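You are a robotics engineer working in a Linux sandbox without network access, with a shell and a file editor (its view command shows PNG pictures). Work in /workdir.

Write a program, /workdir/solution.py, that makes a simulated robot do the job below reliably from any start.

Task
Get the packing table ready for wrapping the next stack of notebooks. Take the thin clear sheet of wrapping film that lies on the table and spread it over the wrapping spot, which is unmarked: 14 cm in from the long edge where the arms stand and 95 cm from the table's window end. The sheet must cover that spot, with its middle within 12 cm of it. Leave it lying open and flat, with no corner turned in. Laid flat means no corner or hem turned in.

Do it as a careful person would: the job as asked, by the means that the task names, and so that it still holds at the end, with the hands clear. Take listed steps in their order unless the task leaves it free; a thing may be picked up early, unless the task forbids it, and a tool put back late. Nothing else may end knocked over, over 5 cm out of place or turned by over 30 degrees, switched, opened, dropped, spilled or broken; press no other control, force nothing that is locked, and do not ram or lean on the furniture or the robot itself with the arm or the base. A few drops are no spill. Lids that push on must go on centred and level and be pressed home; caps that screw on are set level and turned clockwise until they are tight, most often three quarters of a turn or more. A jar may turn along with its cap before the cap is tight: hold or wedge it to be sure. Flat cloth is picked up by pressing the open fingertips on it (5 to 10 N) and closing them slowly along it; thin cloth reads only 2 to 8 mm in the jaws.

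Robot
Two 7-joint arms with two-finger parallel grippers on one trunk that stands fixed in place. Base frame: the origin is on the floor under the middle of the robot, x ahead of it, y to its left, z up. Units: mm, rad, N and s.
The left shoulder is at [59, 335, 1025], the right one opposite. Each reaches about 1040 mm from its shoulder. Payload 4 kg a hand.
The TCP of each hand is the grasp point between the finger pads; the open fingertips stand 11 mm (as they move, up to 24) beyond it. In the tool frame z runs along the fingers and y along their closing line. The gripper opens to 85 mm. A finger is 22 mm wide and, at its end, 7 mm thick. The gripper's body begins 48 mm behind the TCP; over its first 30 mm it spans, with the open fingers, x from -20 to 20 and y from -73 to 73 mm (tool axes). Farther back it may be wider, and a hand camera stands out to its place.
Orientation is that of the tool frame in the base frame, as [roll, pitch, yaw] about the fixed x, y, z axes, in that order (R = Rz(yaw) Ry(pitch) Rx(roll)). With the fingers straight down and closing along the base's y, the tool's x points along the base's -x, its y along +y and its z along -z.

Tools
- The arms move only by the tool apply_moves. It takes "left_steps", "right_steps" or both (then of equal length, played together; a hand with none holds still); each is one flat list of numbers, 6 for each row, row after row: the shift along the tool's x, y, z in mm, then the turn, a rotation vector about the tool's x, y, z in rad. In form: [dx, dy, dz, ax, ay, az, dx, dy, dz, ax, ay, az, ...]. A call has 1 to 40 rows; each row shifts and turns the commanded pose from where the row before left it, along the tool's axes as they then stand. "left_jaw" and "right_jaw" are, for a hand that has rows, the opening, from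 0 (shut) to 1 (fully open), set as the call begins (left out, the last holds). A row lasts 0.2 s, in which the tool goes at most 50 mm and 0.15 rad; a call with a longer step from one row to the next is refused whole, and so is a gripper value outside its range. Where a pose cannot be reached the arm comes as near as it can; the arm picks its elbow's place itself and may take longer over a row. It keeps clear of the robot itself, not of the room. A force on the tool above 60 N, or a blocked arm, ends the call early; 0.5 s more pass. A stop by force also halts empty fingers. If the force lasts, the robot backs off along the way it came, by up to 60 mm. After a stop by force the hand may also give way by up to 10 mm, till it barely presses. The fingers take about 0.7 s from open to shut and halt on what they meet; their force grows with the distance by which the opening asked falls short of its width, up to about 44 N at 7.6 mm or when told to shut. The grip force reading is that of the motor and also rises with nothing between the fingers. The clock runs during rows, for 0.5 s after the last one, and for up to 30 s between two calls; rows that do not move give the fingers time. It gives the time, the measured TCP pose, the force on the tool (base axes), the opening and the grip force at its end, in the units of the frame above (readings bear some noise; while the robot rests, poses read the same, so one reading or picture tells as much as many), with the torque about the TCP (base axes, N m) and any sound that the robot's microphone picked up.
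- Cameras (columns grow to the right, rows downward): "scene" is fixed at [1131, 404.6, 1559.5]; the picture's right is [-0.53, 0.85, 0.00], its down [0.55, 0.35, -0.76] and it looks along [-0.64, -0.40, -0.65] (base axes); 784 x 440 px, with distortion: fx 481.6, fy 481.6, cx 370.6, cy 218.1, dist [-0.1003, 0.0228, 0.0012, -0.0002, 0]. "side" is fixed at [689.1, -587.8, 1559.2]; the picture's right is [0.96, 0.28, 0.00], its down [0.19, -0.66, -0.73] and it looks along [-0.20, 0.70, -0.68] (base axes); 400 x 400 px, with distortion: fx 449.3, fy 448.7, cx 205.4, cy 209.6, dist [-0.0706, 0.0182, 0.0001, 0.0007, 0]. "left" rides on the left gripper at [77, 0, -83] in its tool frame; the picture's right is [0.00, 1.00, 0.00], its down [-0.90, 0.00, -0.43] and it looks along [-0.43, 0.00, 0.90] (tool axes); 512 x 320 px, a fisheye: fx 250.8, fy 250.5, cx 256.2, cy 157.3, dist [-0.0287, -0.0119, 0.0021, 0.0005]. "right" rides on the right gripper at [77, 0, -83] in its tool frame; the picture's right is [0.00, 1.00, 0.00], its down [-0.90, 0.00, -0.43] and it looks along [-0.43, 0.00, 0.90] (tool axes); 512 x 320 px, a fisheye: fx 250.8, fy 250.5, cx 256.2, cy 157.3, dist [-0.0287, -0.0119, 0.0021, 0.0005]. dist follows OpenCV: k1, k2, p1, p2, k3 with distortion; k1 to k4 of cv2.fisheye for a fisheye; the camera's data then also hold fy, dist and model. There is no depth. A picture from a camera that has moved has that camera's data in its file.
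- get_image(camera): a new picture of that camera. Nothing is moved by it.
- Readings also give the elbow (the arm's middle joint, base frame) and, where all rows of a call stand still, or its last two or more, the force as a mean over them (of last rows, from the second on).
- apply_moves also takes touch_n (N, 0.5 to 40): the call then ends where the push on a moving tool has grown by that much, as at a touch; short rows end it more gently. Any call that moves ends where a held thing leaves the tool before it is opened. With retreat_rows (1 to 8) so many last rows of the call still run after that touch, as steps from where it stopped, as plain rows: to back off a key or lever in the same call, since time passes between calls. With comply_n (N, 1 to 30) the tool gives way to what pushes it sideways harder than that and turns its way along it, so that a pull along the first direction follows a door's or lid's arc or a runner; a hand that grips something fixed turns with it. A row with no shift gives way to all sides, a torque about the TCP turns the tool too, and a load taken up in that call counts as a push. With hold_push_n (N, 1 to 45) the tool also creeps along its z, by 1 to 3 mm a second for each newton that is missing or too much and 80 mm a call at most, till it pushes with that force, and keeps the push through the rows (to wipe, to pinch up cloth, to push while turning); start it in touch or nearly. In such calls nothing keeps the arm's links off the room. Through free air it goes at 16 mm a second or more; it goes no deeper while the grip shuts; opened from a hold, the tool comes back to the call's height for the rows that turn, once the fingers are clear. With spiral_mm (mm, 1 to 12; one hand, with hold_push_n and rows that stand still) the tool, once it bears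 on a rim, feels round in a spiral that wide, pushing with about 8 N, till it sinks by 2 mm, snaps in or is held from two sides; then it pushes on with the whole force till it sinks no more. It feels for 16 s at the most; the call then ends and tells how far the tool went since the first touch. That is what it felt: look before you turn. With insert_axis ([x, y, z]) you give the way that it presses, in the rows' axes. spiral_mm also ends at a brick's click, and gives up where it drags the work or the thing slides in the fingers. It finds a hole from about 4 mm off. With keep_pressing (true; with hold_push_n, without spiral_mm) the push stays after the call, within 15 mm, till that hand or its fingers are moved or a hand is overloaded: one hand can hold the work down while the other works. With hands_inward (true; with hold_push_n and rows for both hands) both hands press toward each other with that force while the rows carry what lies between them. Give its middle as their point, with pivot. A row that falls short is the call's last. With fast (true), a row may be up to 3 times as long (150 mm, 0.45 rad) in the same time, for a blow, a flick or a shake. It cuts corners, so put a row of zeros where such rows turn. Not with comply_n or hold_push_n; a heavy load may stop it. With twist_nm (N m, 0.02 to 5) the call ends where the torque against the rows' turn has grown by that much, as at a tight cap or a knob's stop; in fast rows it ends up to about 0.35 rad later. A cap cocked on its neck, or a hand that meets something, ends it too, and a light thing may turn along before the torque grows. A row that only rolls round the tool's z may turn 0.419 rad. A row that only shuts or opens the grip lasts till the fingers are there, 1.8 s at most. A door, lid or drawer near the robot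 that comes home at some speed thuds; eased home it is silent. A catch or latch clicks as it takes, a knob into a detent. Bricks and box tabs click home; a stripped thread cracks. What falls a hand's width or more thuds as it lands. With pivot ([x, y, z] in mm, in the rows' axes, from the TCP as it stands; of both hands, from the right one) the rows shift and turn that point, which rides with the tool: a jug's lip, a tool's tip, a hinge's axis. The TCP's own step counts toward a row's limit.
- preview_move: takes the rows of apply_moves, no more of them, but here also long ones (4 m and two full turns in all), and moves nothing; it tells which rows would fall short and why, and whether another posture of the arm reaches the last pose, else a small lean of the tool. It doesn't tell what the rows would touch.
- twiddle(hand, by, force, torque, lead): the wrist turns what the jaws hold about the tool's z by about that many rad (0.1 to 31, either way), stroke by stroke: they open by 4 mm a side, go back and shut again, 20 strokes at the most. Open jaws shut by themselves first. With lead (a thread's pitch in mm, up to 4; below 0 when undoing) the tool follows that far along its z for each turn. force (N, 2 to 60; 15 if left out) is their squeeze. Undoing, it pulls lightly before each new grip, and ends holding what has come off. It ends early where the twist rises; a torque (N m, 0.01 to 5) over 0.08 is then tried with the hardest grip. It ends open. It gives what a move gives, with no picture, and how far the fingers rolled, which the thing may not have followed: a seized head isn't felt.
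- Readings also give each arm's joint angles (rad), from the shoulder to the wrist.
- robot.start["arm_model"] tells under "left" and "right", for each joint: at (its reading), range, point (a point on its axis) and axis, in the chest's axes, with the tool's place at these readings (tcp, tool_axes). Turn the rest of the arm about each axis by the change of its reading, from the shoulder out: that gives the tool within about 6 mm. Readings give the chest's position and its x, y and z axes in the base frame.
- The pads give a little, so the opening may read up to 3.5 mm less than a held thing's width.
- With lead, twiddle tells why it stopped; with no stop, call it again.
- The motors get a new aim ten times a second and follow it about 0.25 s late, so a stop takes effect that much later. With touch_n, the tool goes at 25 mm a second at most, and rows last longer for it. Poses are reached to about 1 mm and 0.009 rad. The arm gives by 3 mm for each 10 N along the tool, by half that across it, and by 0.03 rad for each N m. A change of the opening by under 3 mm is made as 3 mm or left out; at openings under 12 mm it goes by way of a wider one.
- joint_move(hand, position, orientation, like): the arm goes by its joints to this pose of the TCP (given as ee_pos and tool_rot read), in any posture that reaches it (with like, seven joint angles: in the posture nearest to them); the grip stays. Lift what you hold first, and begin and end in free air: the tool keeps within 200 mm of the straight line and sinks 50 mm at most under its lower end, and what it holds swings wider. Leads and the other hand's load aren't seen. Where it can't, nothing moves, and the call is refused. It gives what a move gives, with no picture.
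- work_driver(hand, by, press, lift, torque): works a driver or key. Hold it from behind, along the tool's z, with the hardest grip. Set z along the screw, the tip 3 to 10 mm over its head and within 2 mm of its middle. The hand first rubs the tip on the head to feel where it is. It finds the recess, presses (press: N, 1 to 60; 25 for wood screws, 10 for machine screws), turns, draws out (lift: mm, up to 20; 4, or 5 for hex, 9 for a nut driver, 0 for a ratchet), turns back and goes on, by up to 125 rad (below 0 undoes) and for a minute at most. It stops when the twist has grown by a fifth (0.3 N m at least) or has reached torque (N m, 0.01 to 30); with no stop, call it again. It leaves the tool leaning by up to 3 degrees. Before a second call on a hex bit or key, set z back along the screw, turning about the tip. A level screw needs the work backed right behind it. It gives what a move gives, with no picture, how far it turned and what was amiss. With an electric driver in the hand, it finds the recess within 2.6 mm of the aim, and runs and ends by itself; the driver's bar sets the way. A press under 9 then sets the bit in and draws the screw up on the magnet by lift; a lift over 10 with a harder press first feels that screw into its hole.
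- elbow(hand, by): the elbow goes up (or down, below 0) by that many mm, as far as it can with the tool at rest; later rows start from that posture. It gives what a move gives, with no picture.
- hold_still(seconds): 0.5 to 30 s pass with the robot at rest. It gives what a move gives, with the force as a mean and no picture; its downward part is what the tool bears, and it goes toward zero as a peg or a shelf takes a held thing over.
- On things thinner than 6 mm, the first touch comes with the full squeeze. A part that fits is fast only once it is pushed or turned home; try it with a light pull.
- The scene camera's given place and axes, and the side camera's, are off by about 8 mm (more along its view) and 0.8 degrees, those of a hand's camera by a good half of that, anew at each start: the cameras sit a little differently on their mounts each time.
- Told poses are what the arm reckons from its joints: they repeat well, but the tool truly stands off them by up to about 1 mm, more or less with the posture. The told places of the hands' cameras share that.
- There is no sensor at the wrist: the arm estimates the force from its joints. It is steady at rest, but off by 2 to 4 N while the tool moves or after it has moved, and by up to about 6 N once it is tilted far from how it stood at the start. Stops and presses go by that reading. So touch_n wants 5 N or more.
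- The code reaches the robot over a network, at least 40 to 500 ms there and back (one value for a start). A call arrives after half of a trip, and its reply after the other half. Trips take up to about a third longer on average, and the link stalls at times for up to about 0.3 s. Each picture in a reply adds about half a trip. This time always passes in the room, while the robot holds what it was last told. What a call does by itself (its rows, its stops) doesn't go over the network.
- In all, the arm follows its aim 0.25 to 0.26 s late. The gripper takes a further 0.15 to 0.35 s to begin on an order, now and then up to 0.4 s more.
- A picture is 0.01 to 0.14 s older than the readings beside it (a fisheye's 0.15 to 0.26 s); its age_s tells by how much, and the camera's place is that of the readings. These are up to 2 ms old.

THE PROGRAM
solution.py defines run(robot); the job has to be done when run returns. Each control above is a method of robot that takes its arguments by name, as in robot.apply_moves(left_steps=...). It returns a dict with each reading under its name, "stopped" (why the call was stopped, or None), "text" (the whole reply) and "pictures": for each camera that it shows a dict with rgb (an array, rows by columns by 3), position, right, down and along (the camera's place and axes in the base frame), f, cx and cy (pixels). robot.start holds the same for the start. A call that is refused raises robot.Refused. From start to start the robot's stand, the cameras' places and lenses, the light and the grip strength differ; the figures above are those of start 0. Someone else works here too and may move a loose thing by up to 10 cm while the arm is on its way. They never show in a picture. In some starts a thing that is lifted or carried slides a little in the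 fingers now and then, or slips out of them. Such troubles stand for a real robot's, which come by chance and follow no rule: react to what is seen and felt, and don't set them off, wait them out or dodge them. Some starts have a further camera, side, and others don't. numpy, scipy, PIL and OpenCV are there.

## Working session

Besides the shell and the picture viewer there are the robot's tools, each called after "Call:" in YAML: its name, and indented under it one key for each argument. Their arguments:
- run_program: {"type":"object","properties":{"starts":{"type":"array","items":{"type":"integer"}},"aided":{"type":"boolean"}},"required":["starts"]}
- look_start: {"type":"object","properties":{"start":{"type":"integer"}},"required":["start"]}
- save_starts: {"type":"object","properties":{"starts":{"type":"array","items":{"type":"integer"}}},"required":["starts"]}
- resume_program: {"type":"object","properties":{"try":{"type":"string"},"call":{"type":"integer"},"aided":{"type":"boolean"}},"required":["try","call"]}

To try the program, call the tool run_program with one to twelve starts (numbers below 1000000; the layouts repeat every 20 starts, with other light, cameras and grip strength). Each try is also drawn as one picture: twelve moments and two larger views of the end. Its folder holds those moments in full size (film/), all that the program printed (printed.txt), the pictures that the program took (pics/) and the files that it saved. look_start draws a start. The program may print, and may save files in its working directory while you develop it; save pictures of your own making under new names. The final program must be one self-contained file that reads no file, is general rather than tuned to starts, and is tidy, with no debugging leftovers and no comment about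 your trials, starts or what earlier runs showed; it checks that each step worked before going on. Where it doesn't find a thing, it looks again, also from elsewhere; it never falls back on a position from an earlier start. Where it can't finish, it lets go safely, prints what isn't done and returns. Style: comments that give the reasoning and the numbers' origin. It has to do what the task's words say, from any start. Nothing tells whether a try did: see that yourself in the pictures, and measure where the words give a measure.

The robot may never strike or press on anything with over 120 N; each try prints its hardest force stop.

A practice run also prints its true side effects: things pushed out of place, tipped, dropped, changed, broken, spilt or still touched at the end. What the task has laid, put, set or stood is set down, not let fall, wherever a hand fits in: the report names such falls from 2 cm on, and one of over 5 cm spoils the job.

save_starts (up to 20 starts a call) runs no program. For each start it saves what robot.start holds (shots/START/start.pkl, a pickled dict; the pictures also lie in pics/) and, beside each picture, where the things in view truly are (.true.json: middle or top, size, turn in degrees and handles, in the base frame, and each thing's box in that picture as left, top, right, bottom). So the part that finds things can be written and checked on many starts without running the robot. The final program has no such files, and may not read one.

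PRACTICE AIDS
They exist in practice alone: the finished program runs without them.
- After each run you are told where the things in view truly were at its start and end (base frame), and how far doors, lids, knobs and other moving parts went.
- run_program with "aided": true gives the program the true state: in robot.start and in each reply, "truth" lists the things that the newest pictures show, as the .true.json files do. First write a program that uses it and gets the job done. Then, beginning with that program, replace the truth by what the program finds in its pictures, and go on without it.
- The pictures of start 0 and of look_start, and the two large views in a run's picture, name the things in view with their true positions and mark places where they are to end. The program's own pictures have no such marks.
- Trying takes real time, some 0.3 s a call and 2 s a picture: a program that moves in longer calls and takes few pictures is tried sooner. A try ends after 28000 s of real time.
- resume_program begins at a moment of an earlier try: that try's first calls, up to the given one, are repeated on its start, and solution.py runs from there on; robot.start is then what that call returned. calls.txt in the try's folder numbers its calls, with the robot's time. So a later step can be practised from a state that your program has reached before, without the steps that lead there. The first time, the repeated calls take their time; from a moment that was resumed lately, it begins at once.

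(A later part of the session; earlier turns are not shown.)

View /workdir/dev/m_scene0.png

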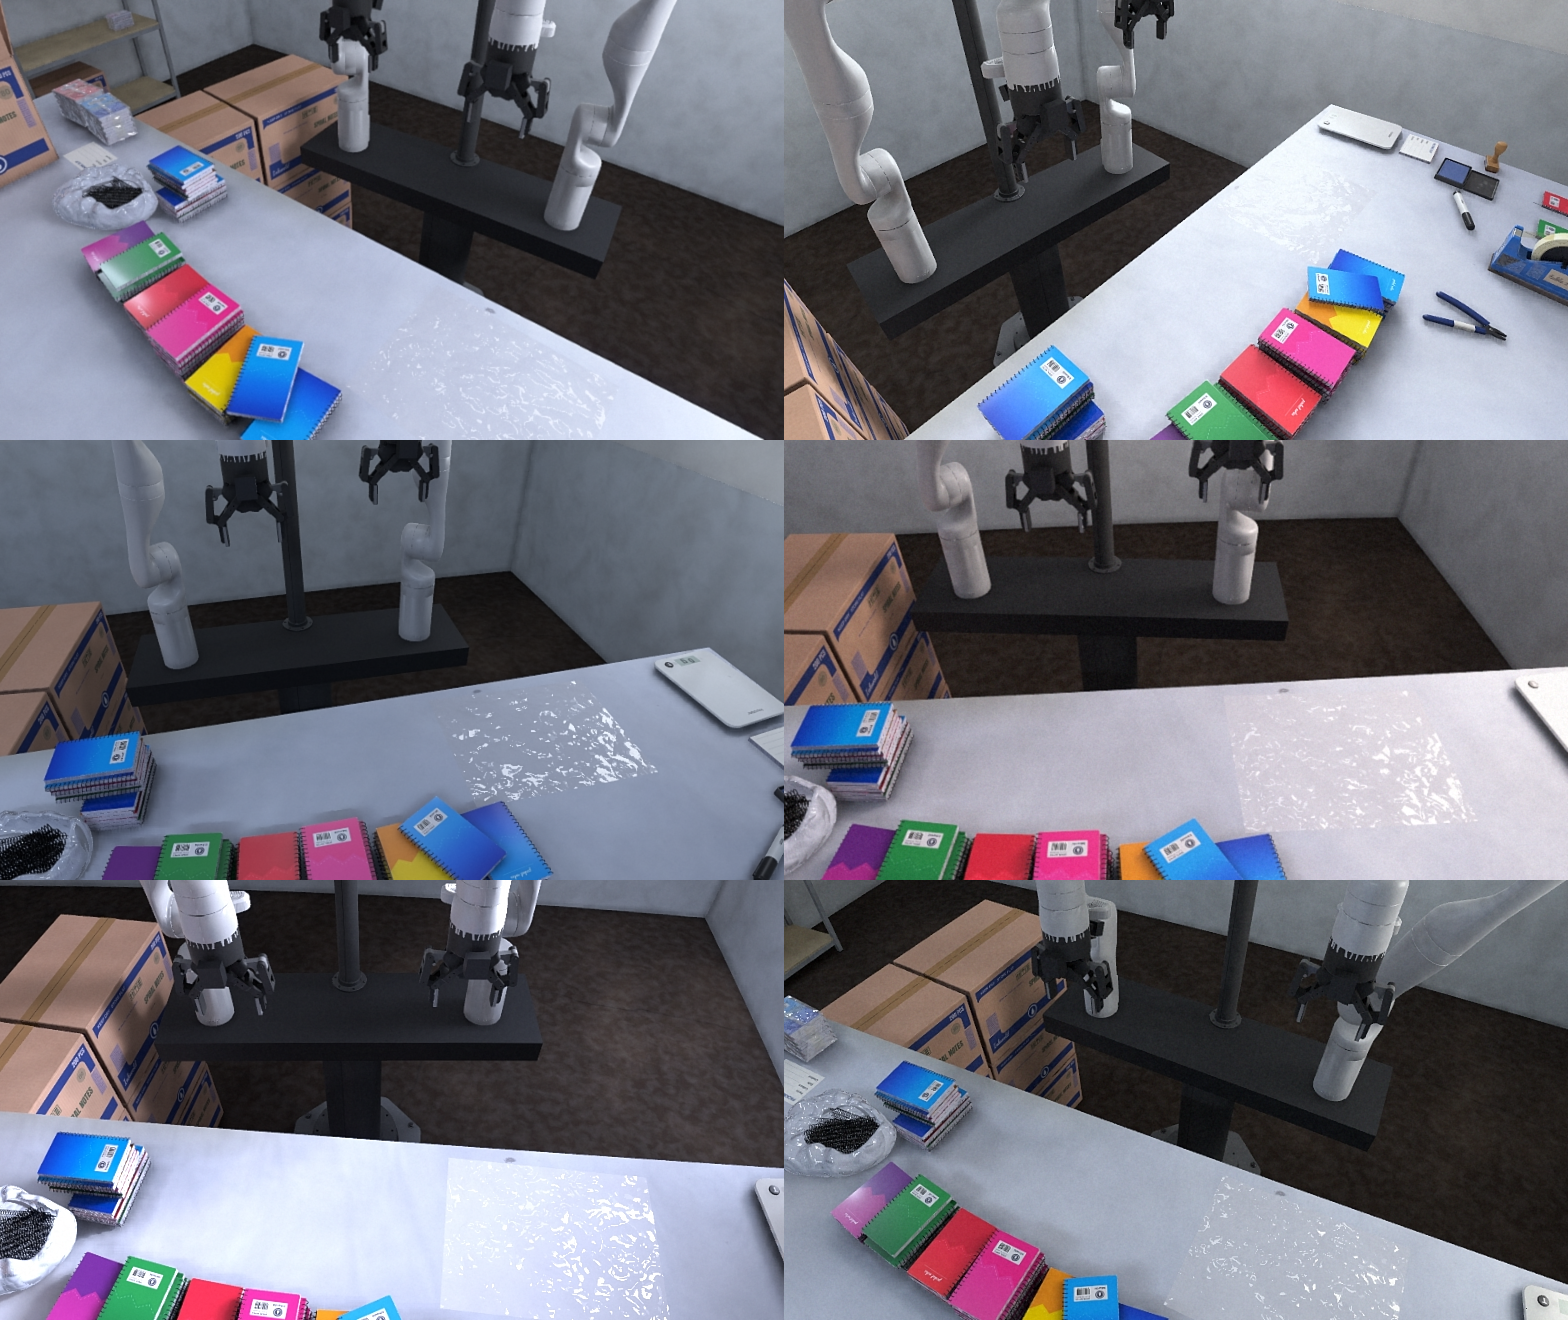

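View /workdir/dev/m_scene1.png

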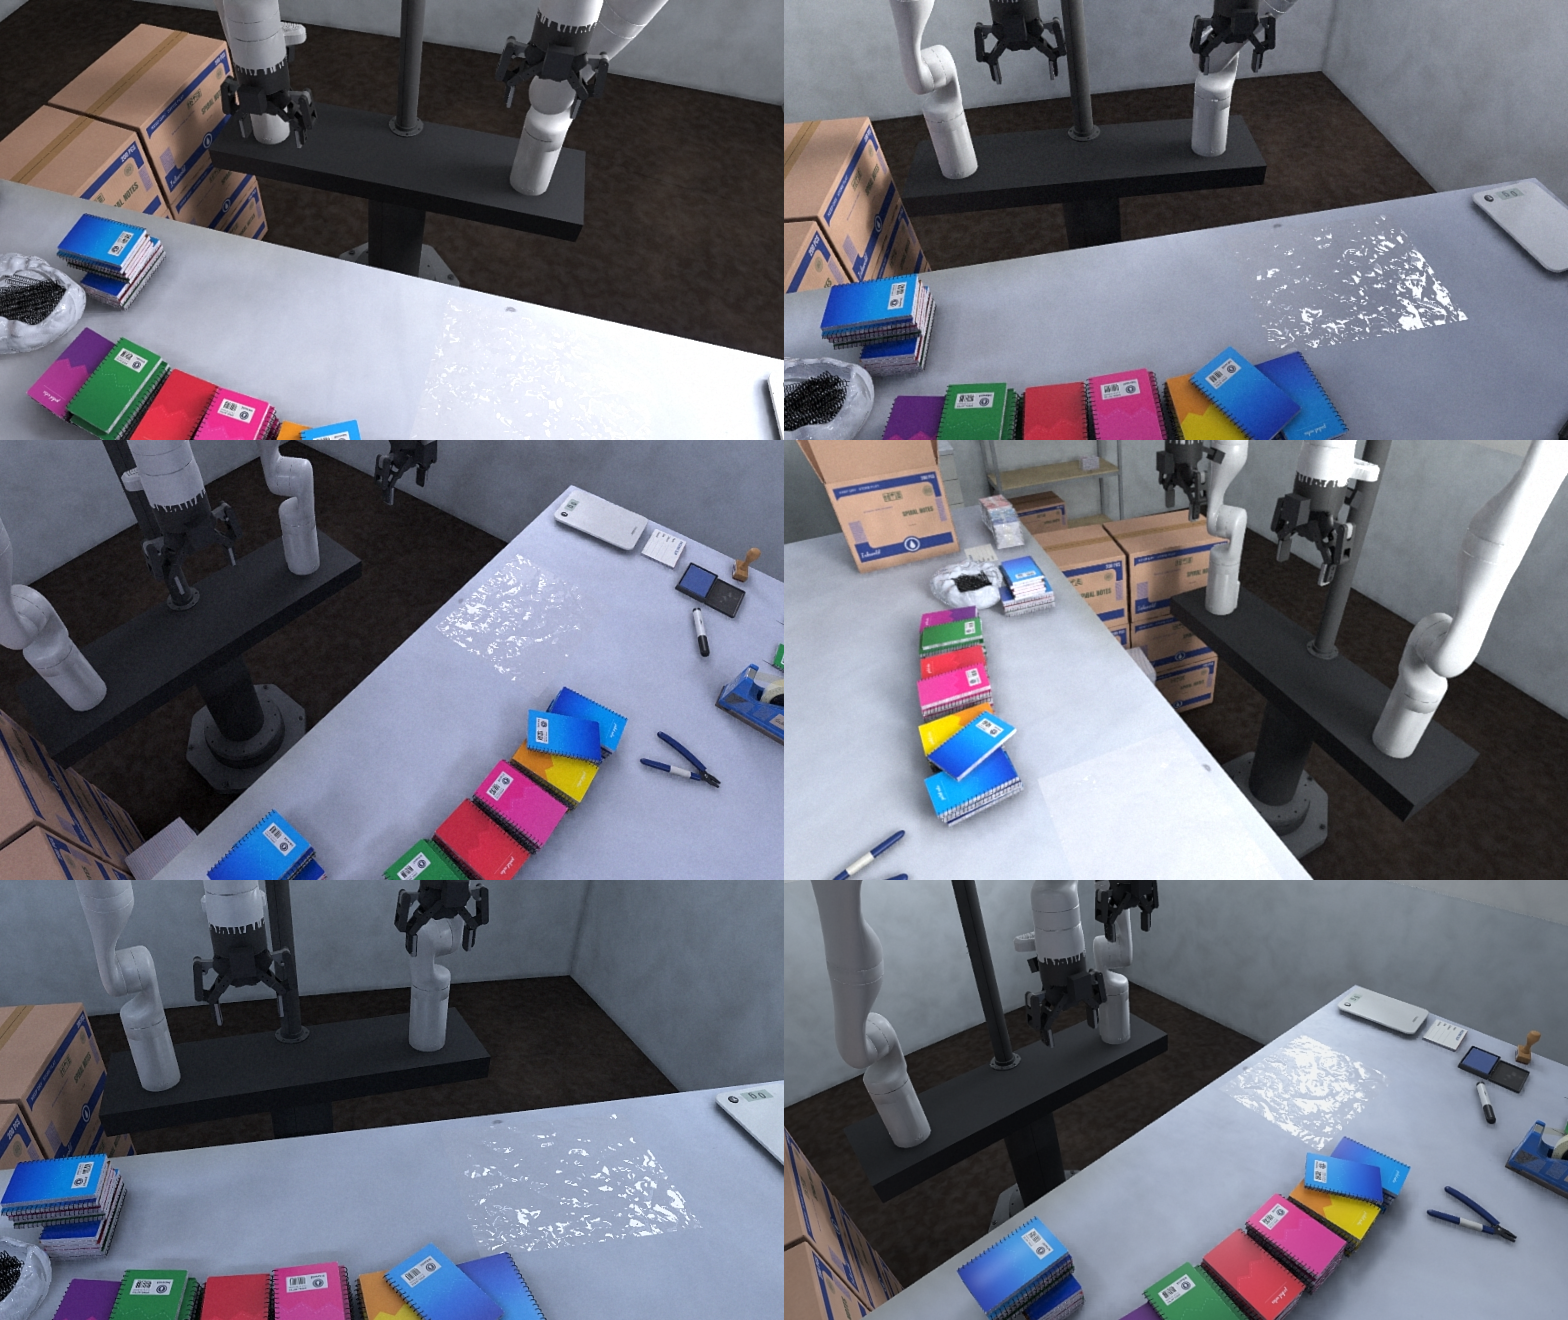

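View /workdir/dev/m_side.png

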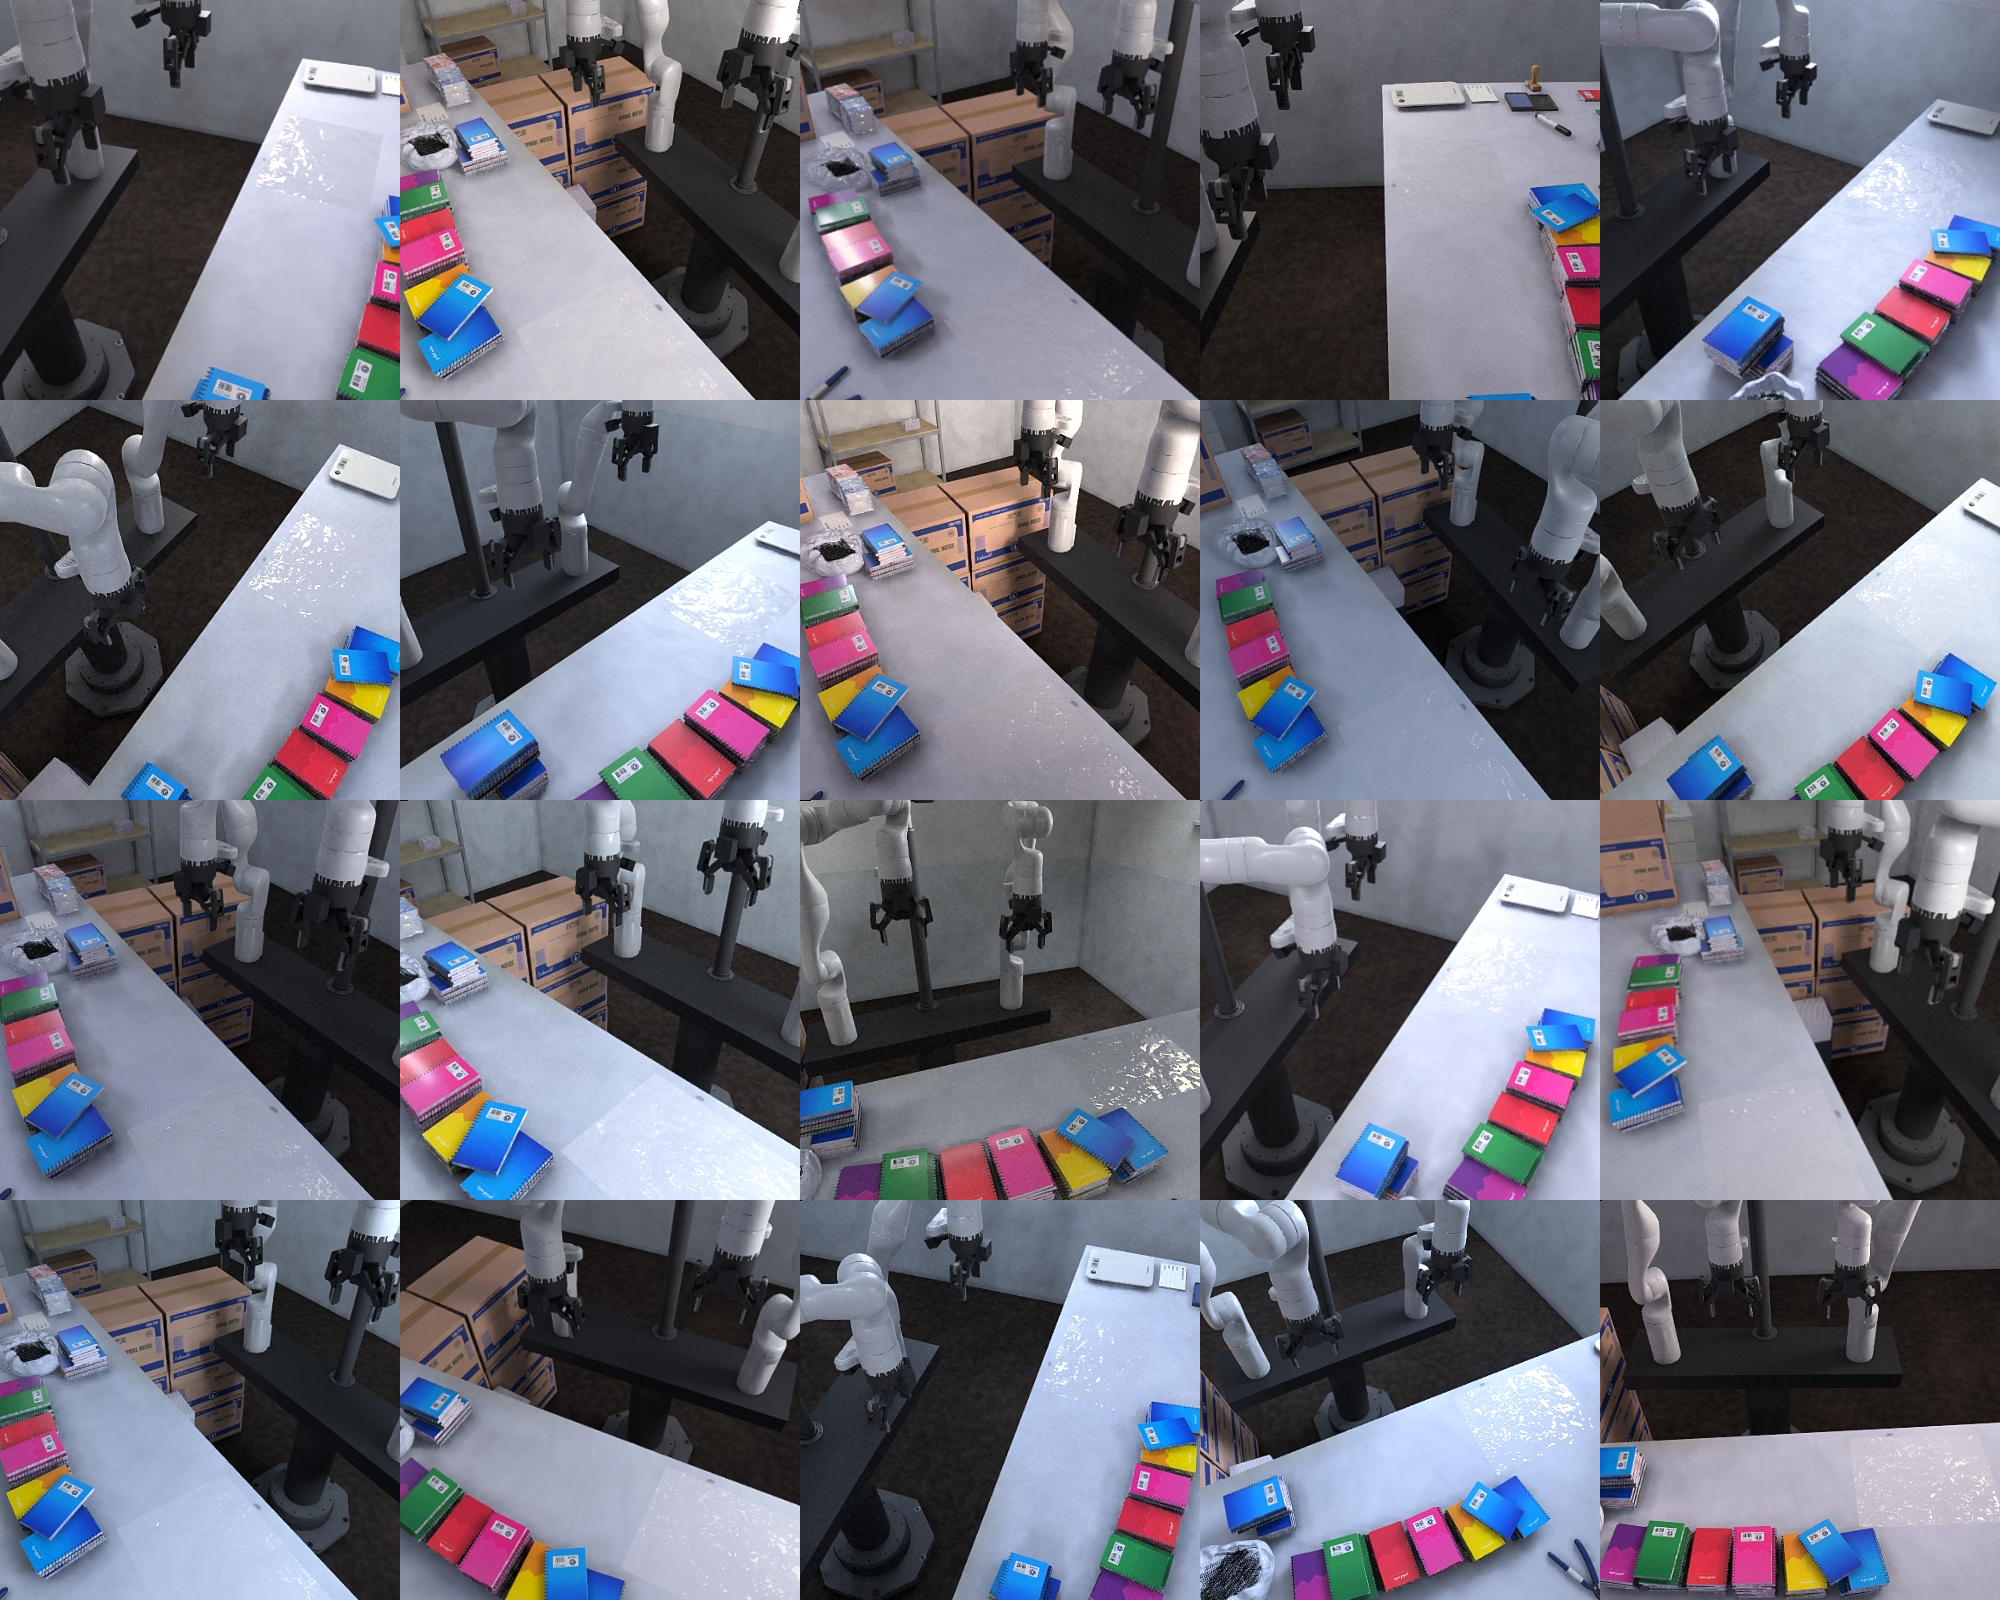

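View /workdir/dev/m_left.png

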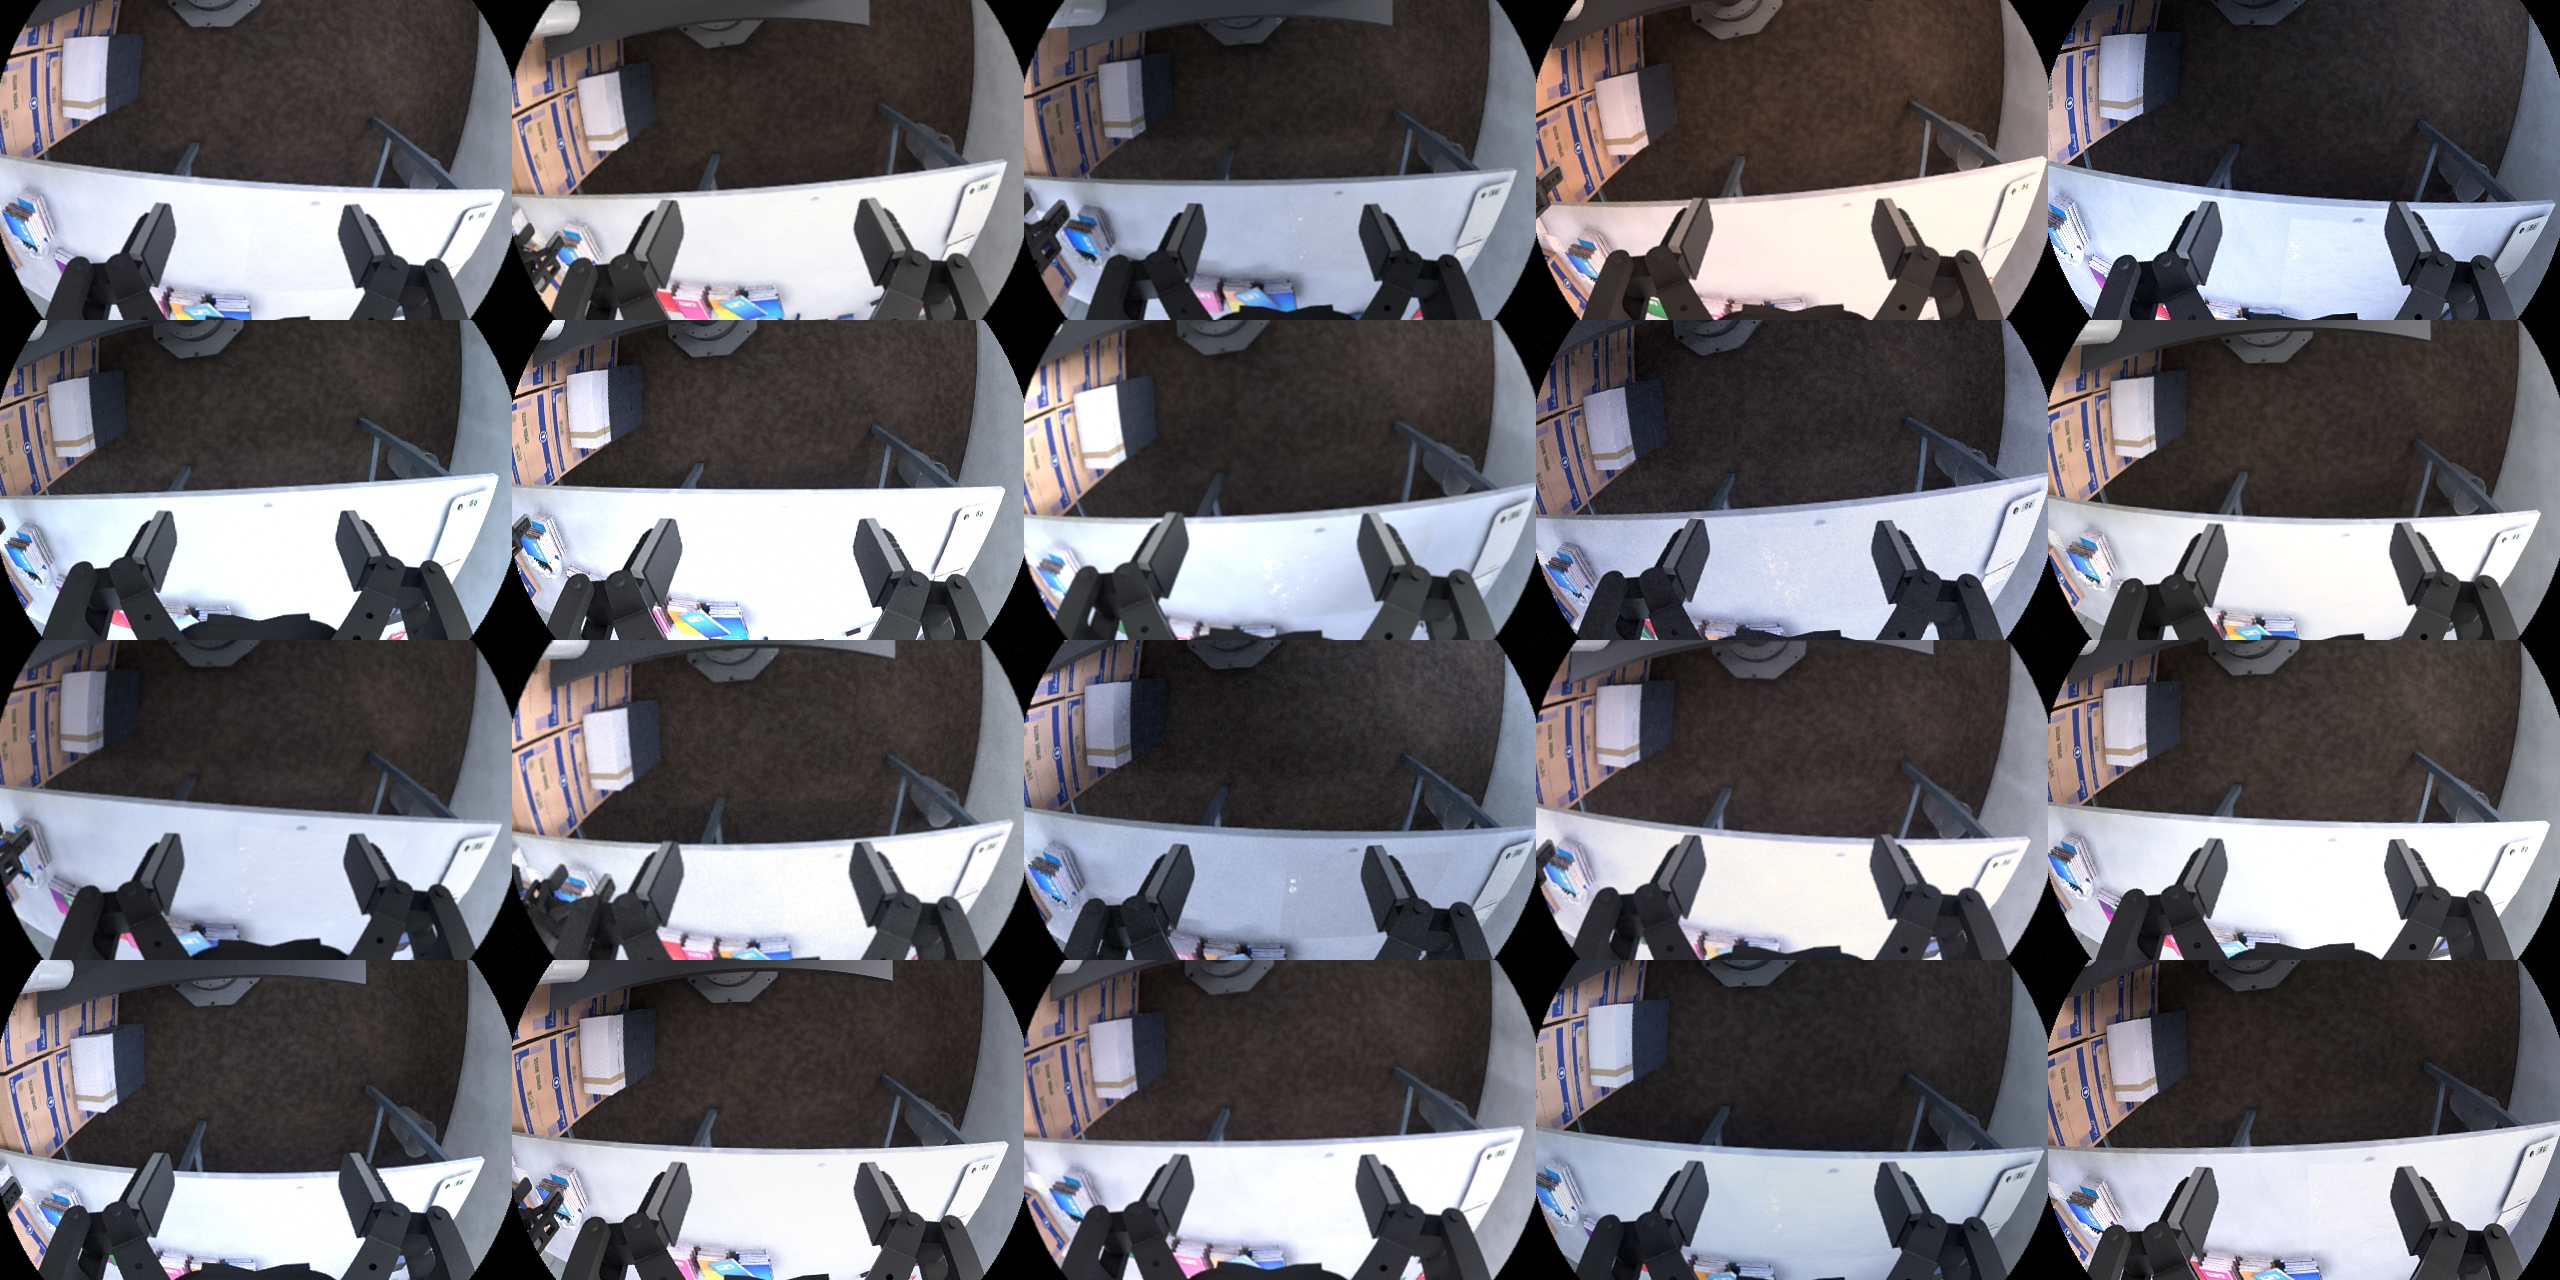

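```bash
cd /workdir; cat > dev/common.py <<'EOF'
import pickle,json,glob,numpy as np,cv2
def project(p,P):
    P=np.asarray(P,float); d=P-np.asarray(p['position'])
    x=d@np.asarray(p['right']); y=d@np.asarray(p['down']); z=d@np.asarray(p['along'])
    k=p['dist']
    if p['model']=='fisheye':
        r=np.hypot(x,y)+1e-9; th=np.arctan2(r,z); t2=th*th
        td=th*(1+t2*(k[0]+t2*(k[1]+t2*(k[2]+t2*k[3]))))
        u=x/r*td; v=y/r*td; ok=th<1.05
    else:
        zz=np.maximum(z,1); a=x/zz;b=y/zz;r2=a*a+b*b
        g=1+r2*(k[0]+r2*(k[1]+r2*k[4]))
        u=a*g+2*k[2]*a*b+k[3]*(r2+2*a*a); v=b*g+k[2]*(r2+2*b*b)+2*k[3]*a*b; ok=(z>1)&(r2<1.6)
    u=p['cx']+p['f']*u; v=p['cy']+p['fy']*v
    h,w=p['rgb'].shape[:2]
    return u,v,ok&(u>=0)&(u<=w-1)&(v>=0)&(v<=h-1)
def topdown(p,x0=400,x1=1100,y0=-500,y1=1100,res=2,z=900):
    X,Y=np.meshgrid(np.arange(x0,x1,res),np.arange(y0,y1,res),indexing='ij')
    u,v,ok=project(p,np.dstack([X,Y,0*X+z]))
    im=cv2.remap(p['rgb'],u.astype('f4'),v.astype('f4'),cv2.INTER_LINEAR)
    im[~ok]=0
    return im,ok
def start(i): return pickle.load(open(f'/workdir/shots/{i}/start.pkl','rb'))
def truth(i):
    d={}
    for f in glob.glob(f'/workdir/shots/{i}/pics/*.true.json'):
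        for t in json.load(open(f))['things']: d.setdefault(t['name'],t)
    return d
EOF
python3 - <<'EOF'
import sys; sys.path.insert(0,'dev')
from common import *
rows=[]
for i in [1,8,13]:
    s=start(i);t=truth(i); row=[]
    for cam in ['scene','left']:
        im,ok=topdown(s['pictures'][cam]); im=im.copy()
        f=lambda q:(int((q[1]+500)/2),int((q[0]-400)/2))
        for c in t['wrapping film sheet']['corners']: cv2.circle(im,f(c),3,(255,0,0),-1)
        sp=np.array(t['wrapping spot']['top'][:2]); a=np.radians(t['wrapping spot']['yaw']); u=np.array([np.cos(a),np.sin(a)]); n=np.array([-u[1],u[0]])
        cv2.circle(im,f(sp),4,(0,160,0),-1)
        cv2.circle(im,f(sp-950*u-140*n),4,(255,0,255),1)
        cv2.polylines(im,[np.array([f(sp+a*167*u+b*128*n) for a,b in[(1,1),(1,-1),(-1,-1),(-1,1)]])],True,(0,160,0))
        row.append(im)
    rows.append(np.hstack(row))
cv2.imwrite('dev/td.png',np.vstack(rows)[...,::-1])
EOF
```

```text
(no output)
```

View /workdir/dev/td.png

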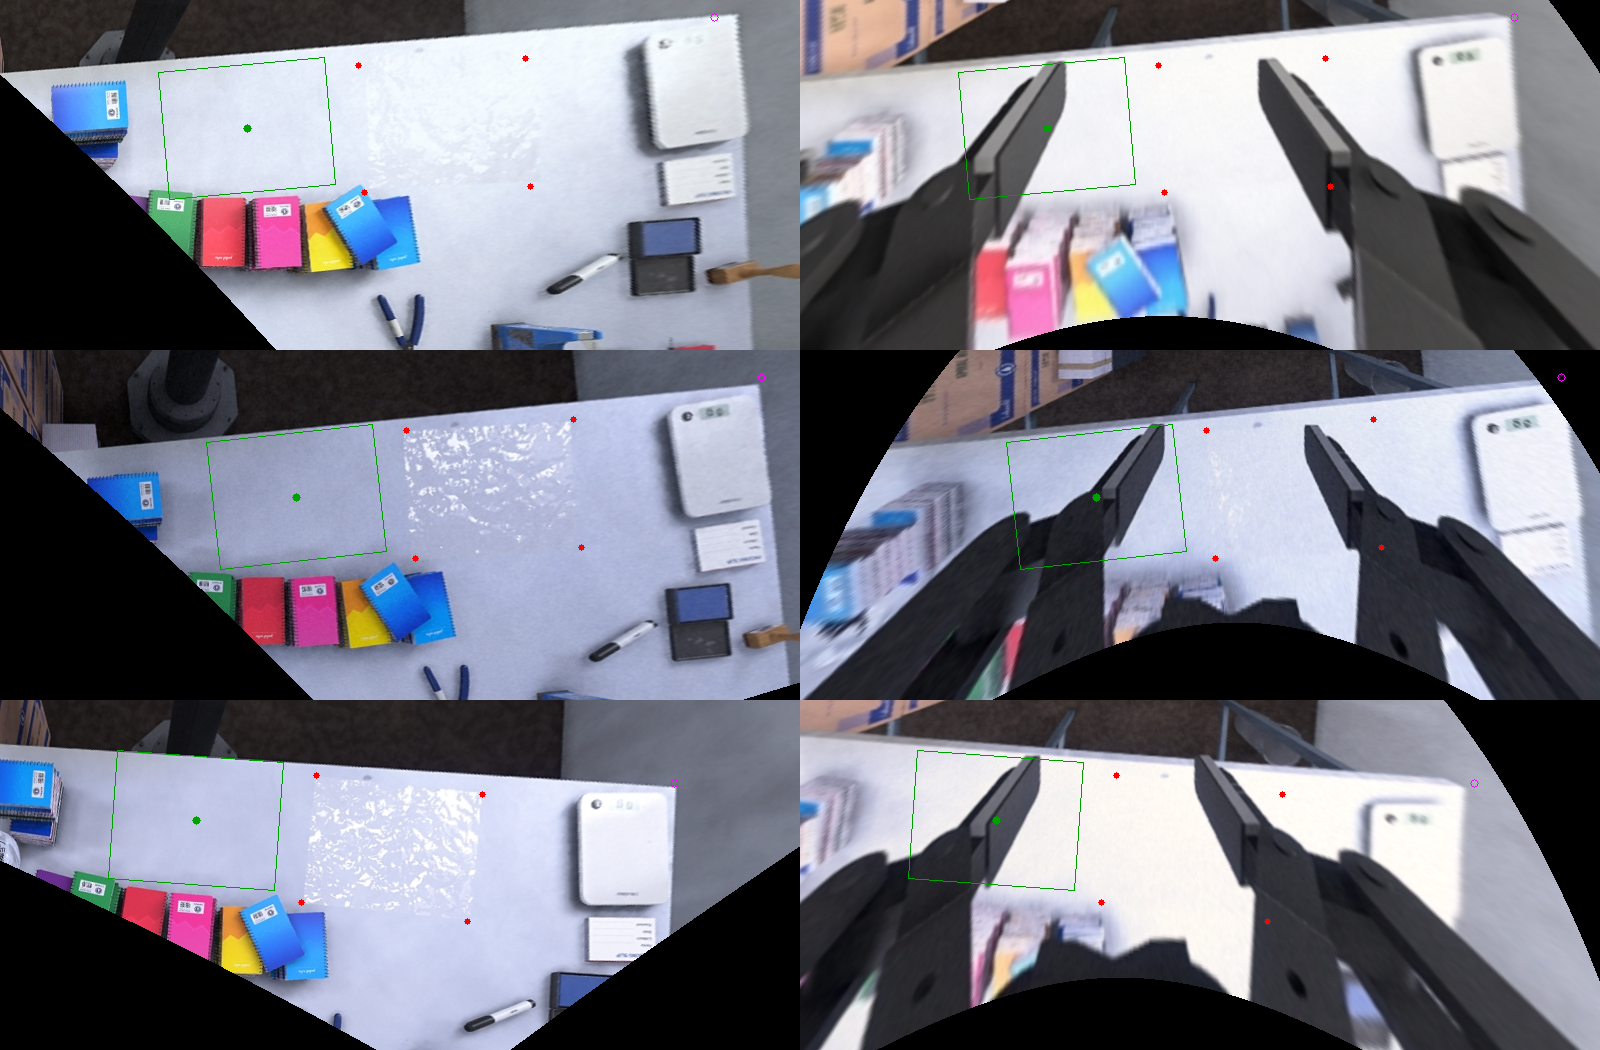

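```bash
cd /workdir; cat > dev/head.py <<'EOF'
import numpy as np, pickle, cv2
from scipy.spatial.transform import Rotation as Rot

def down(yaw=0.0, tilt=0.0, roll=0.0):
    """fingers down; yaw 0 = closing along y, camera on the robot's side; tilt>0 leans tool z toward camera side"""
    R0=np.diag([-1.,1,-1])
    return Rot.from_euler('z',yaw).as_matrix()@R0@Rot.from_euler('y',tilt).as_matrix()@Rot.from_euler('x',roll).as_matrix()

class Arms:
    def __init__(s,robot):
        s.r=robot; s.last=robot.start; s.n=0
    def pose(s,h):
        return np.array(s.last[h+'_ee_pos'],float), Rot.from_euler('xyz',s.last[h+'_tool_rot']).as_matrix()
    def call(s,**k):
        s.last=s.r.apply_moves(**k); return s.last
    def rows(s,h,path,ns):
        p,R=s.pose(h); out=[]
        for (q,Q),n in zip(path,ns):
            if Q is None: Q=R
            w=Rot.from_matrix(R.T@Q).as_rotvec()/n; d=(np.array(q,float)-p)/n
            for i in range(n):
                out+= list(R.T@d)+list(w); R=R@Rot.from_rotvec(w).as_matrix()
            p=np.array(q,float)
        return [float(x) for x in out]
    def go(s,goals,step=40,**k):
        n=1
        for h,(q,Q) in goals.items():
            p,R=s.pose(h)
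            a=0 if Q is None else Rot.from_matrix(R.T@Q).magnitude()
            n=max(n,int(np.ceil(np.linalg.norm(np.array(q)-p)/step)),int(np.ceil(a/0.13)))
        rows={h:s.rows(h,[g],[n]) for h,g in goals.items()}
        for i in range(0,n,40):
            s.call(**{h+'_steps':r[i*6:i*6+240] for h,r in rows.items()},**k)
            if s.last['stopped']: break
        return s.last
    def snap(s,tag,cams):
        d={}
        for c in cams:
            r=s.r.get_image(camera=c); d[c]=r['pictures'][c]; tr=r.get('truth')
        pickle.dump(dict(pictures=d,truth=tr,read={k:v for k,v in s.last.items() if k not in('pictures',)}),open(f'snap_{s.n:02d}_{tag}.pkl','wb')); s.n+=1
        if tr: print(tag,film(tr))
        return tr
    def show(s,tag,h='left'):
        l=s.last; print(tag,l['time_s'],l[h+'_ee_pos'],l[h+'_tool_rot'],'F',l[h+'_force'],'op',l[h+'_opening'],l[h+'_grip_force'],l['stopped'])
def thing(tr,name):
    if isinstance(tr,dict): tr=tr['things']
    for t in tr:
        if t['name']==name: return t
def film(tr): return thing(tr,'wrapping film sheet')
EOF
cat dev/head.py > solution.py; cat >> solution.py <<'EOF'
def run(robot):
    A=Arms(robot)
    f=film(robot.start['truth']); c=np.array(f['centre']); print(f)
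    views=[((c[0]-80,c[1],1200),down(0,0.43)),
           ((c[0],c[1],1100),down(0,0.43)),
           ((c[0]+50,c[1],1100),down(0,0.43)),
           ((c[0]+50,c[1]-100,1100),down(np.pi/2,0.0)),
           ((c[0],c[1]-150,1050),down(np.pi/2,0.0)),
           ((c[0],c[1]-200,1100),down(np.pi/2,-0.3)),
           ((c[0],c[1]-200,1150),down(np.pi/2,-0.9)),
           ((c[0],c[1],1150),down(0,0)),
           ((c[0],c[1]+150,1100),down(-np.pi/2,0.0)),
           ]
    for v in views:
        r=A.go({'left':v}); A.show('v'); print(r['left_joint angles'], list(r['pictures']))
        A.snap('v',['left'])
    print(r['text'])
EOF
```

```text
(no output)
```

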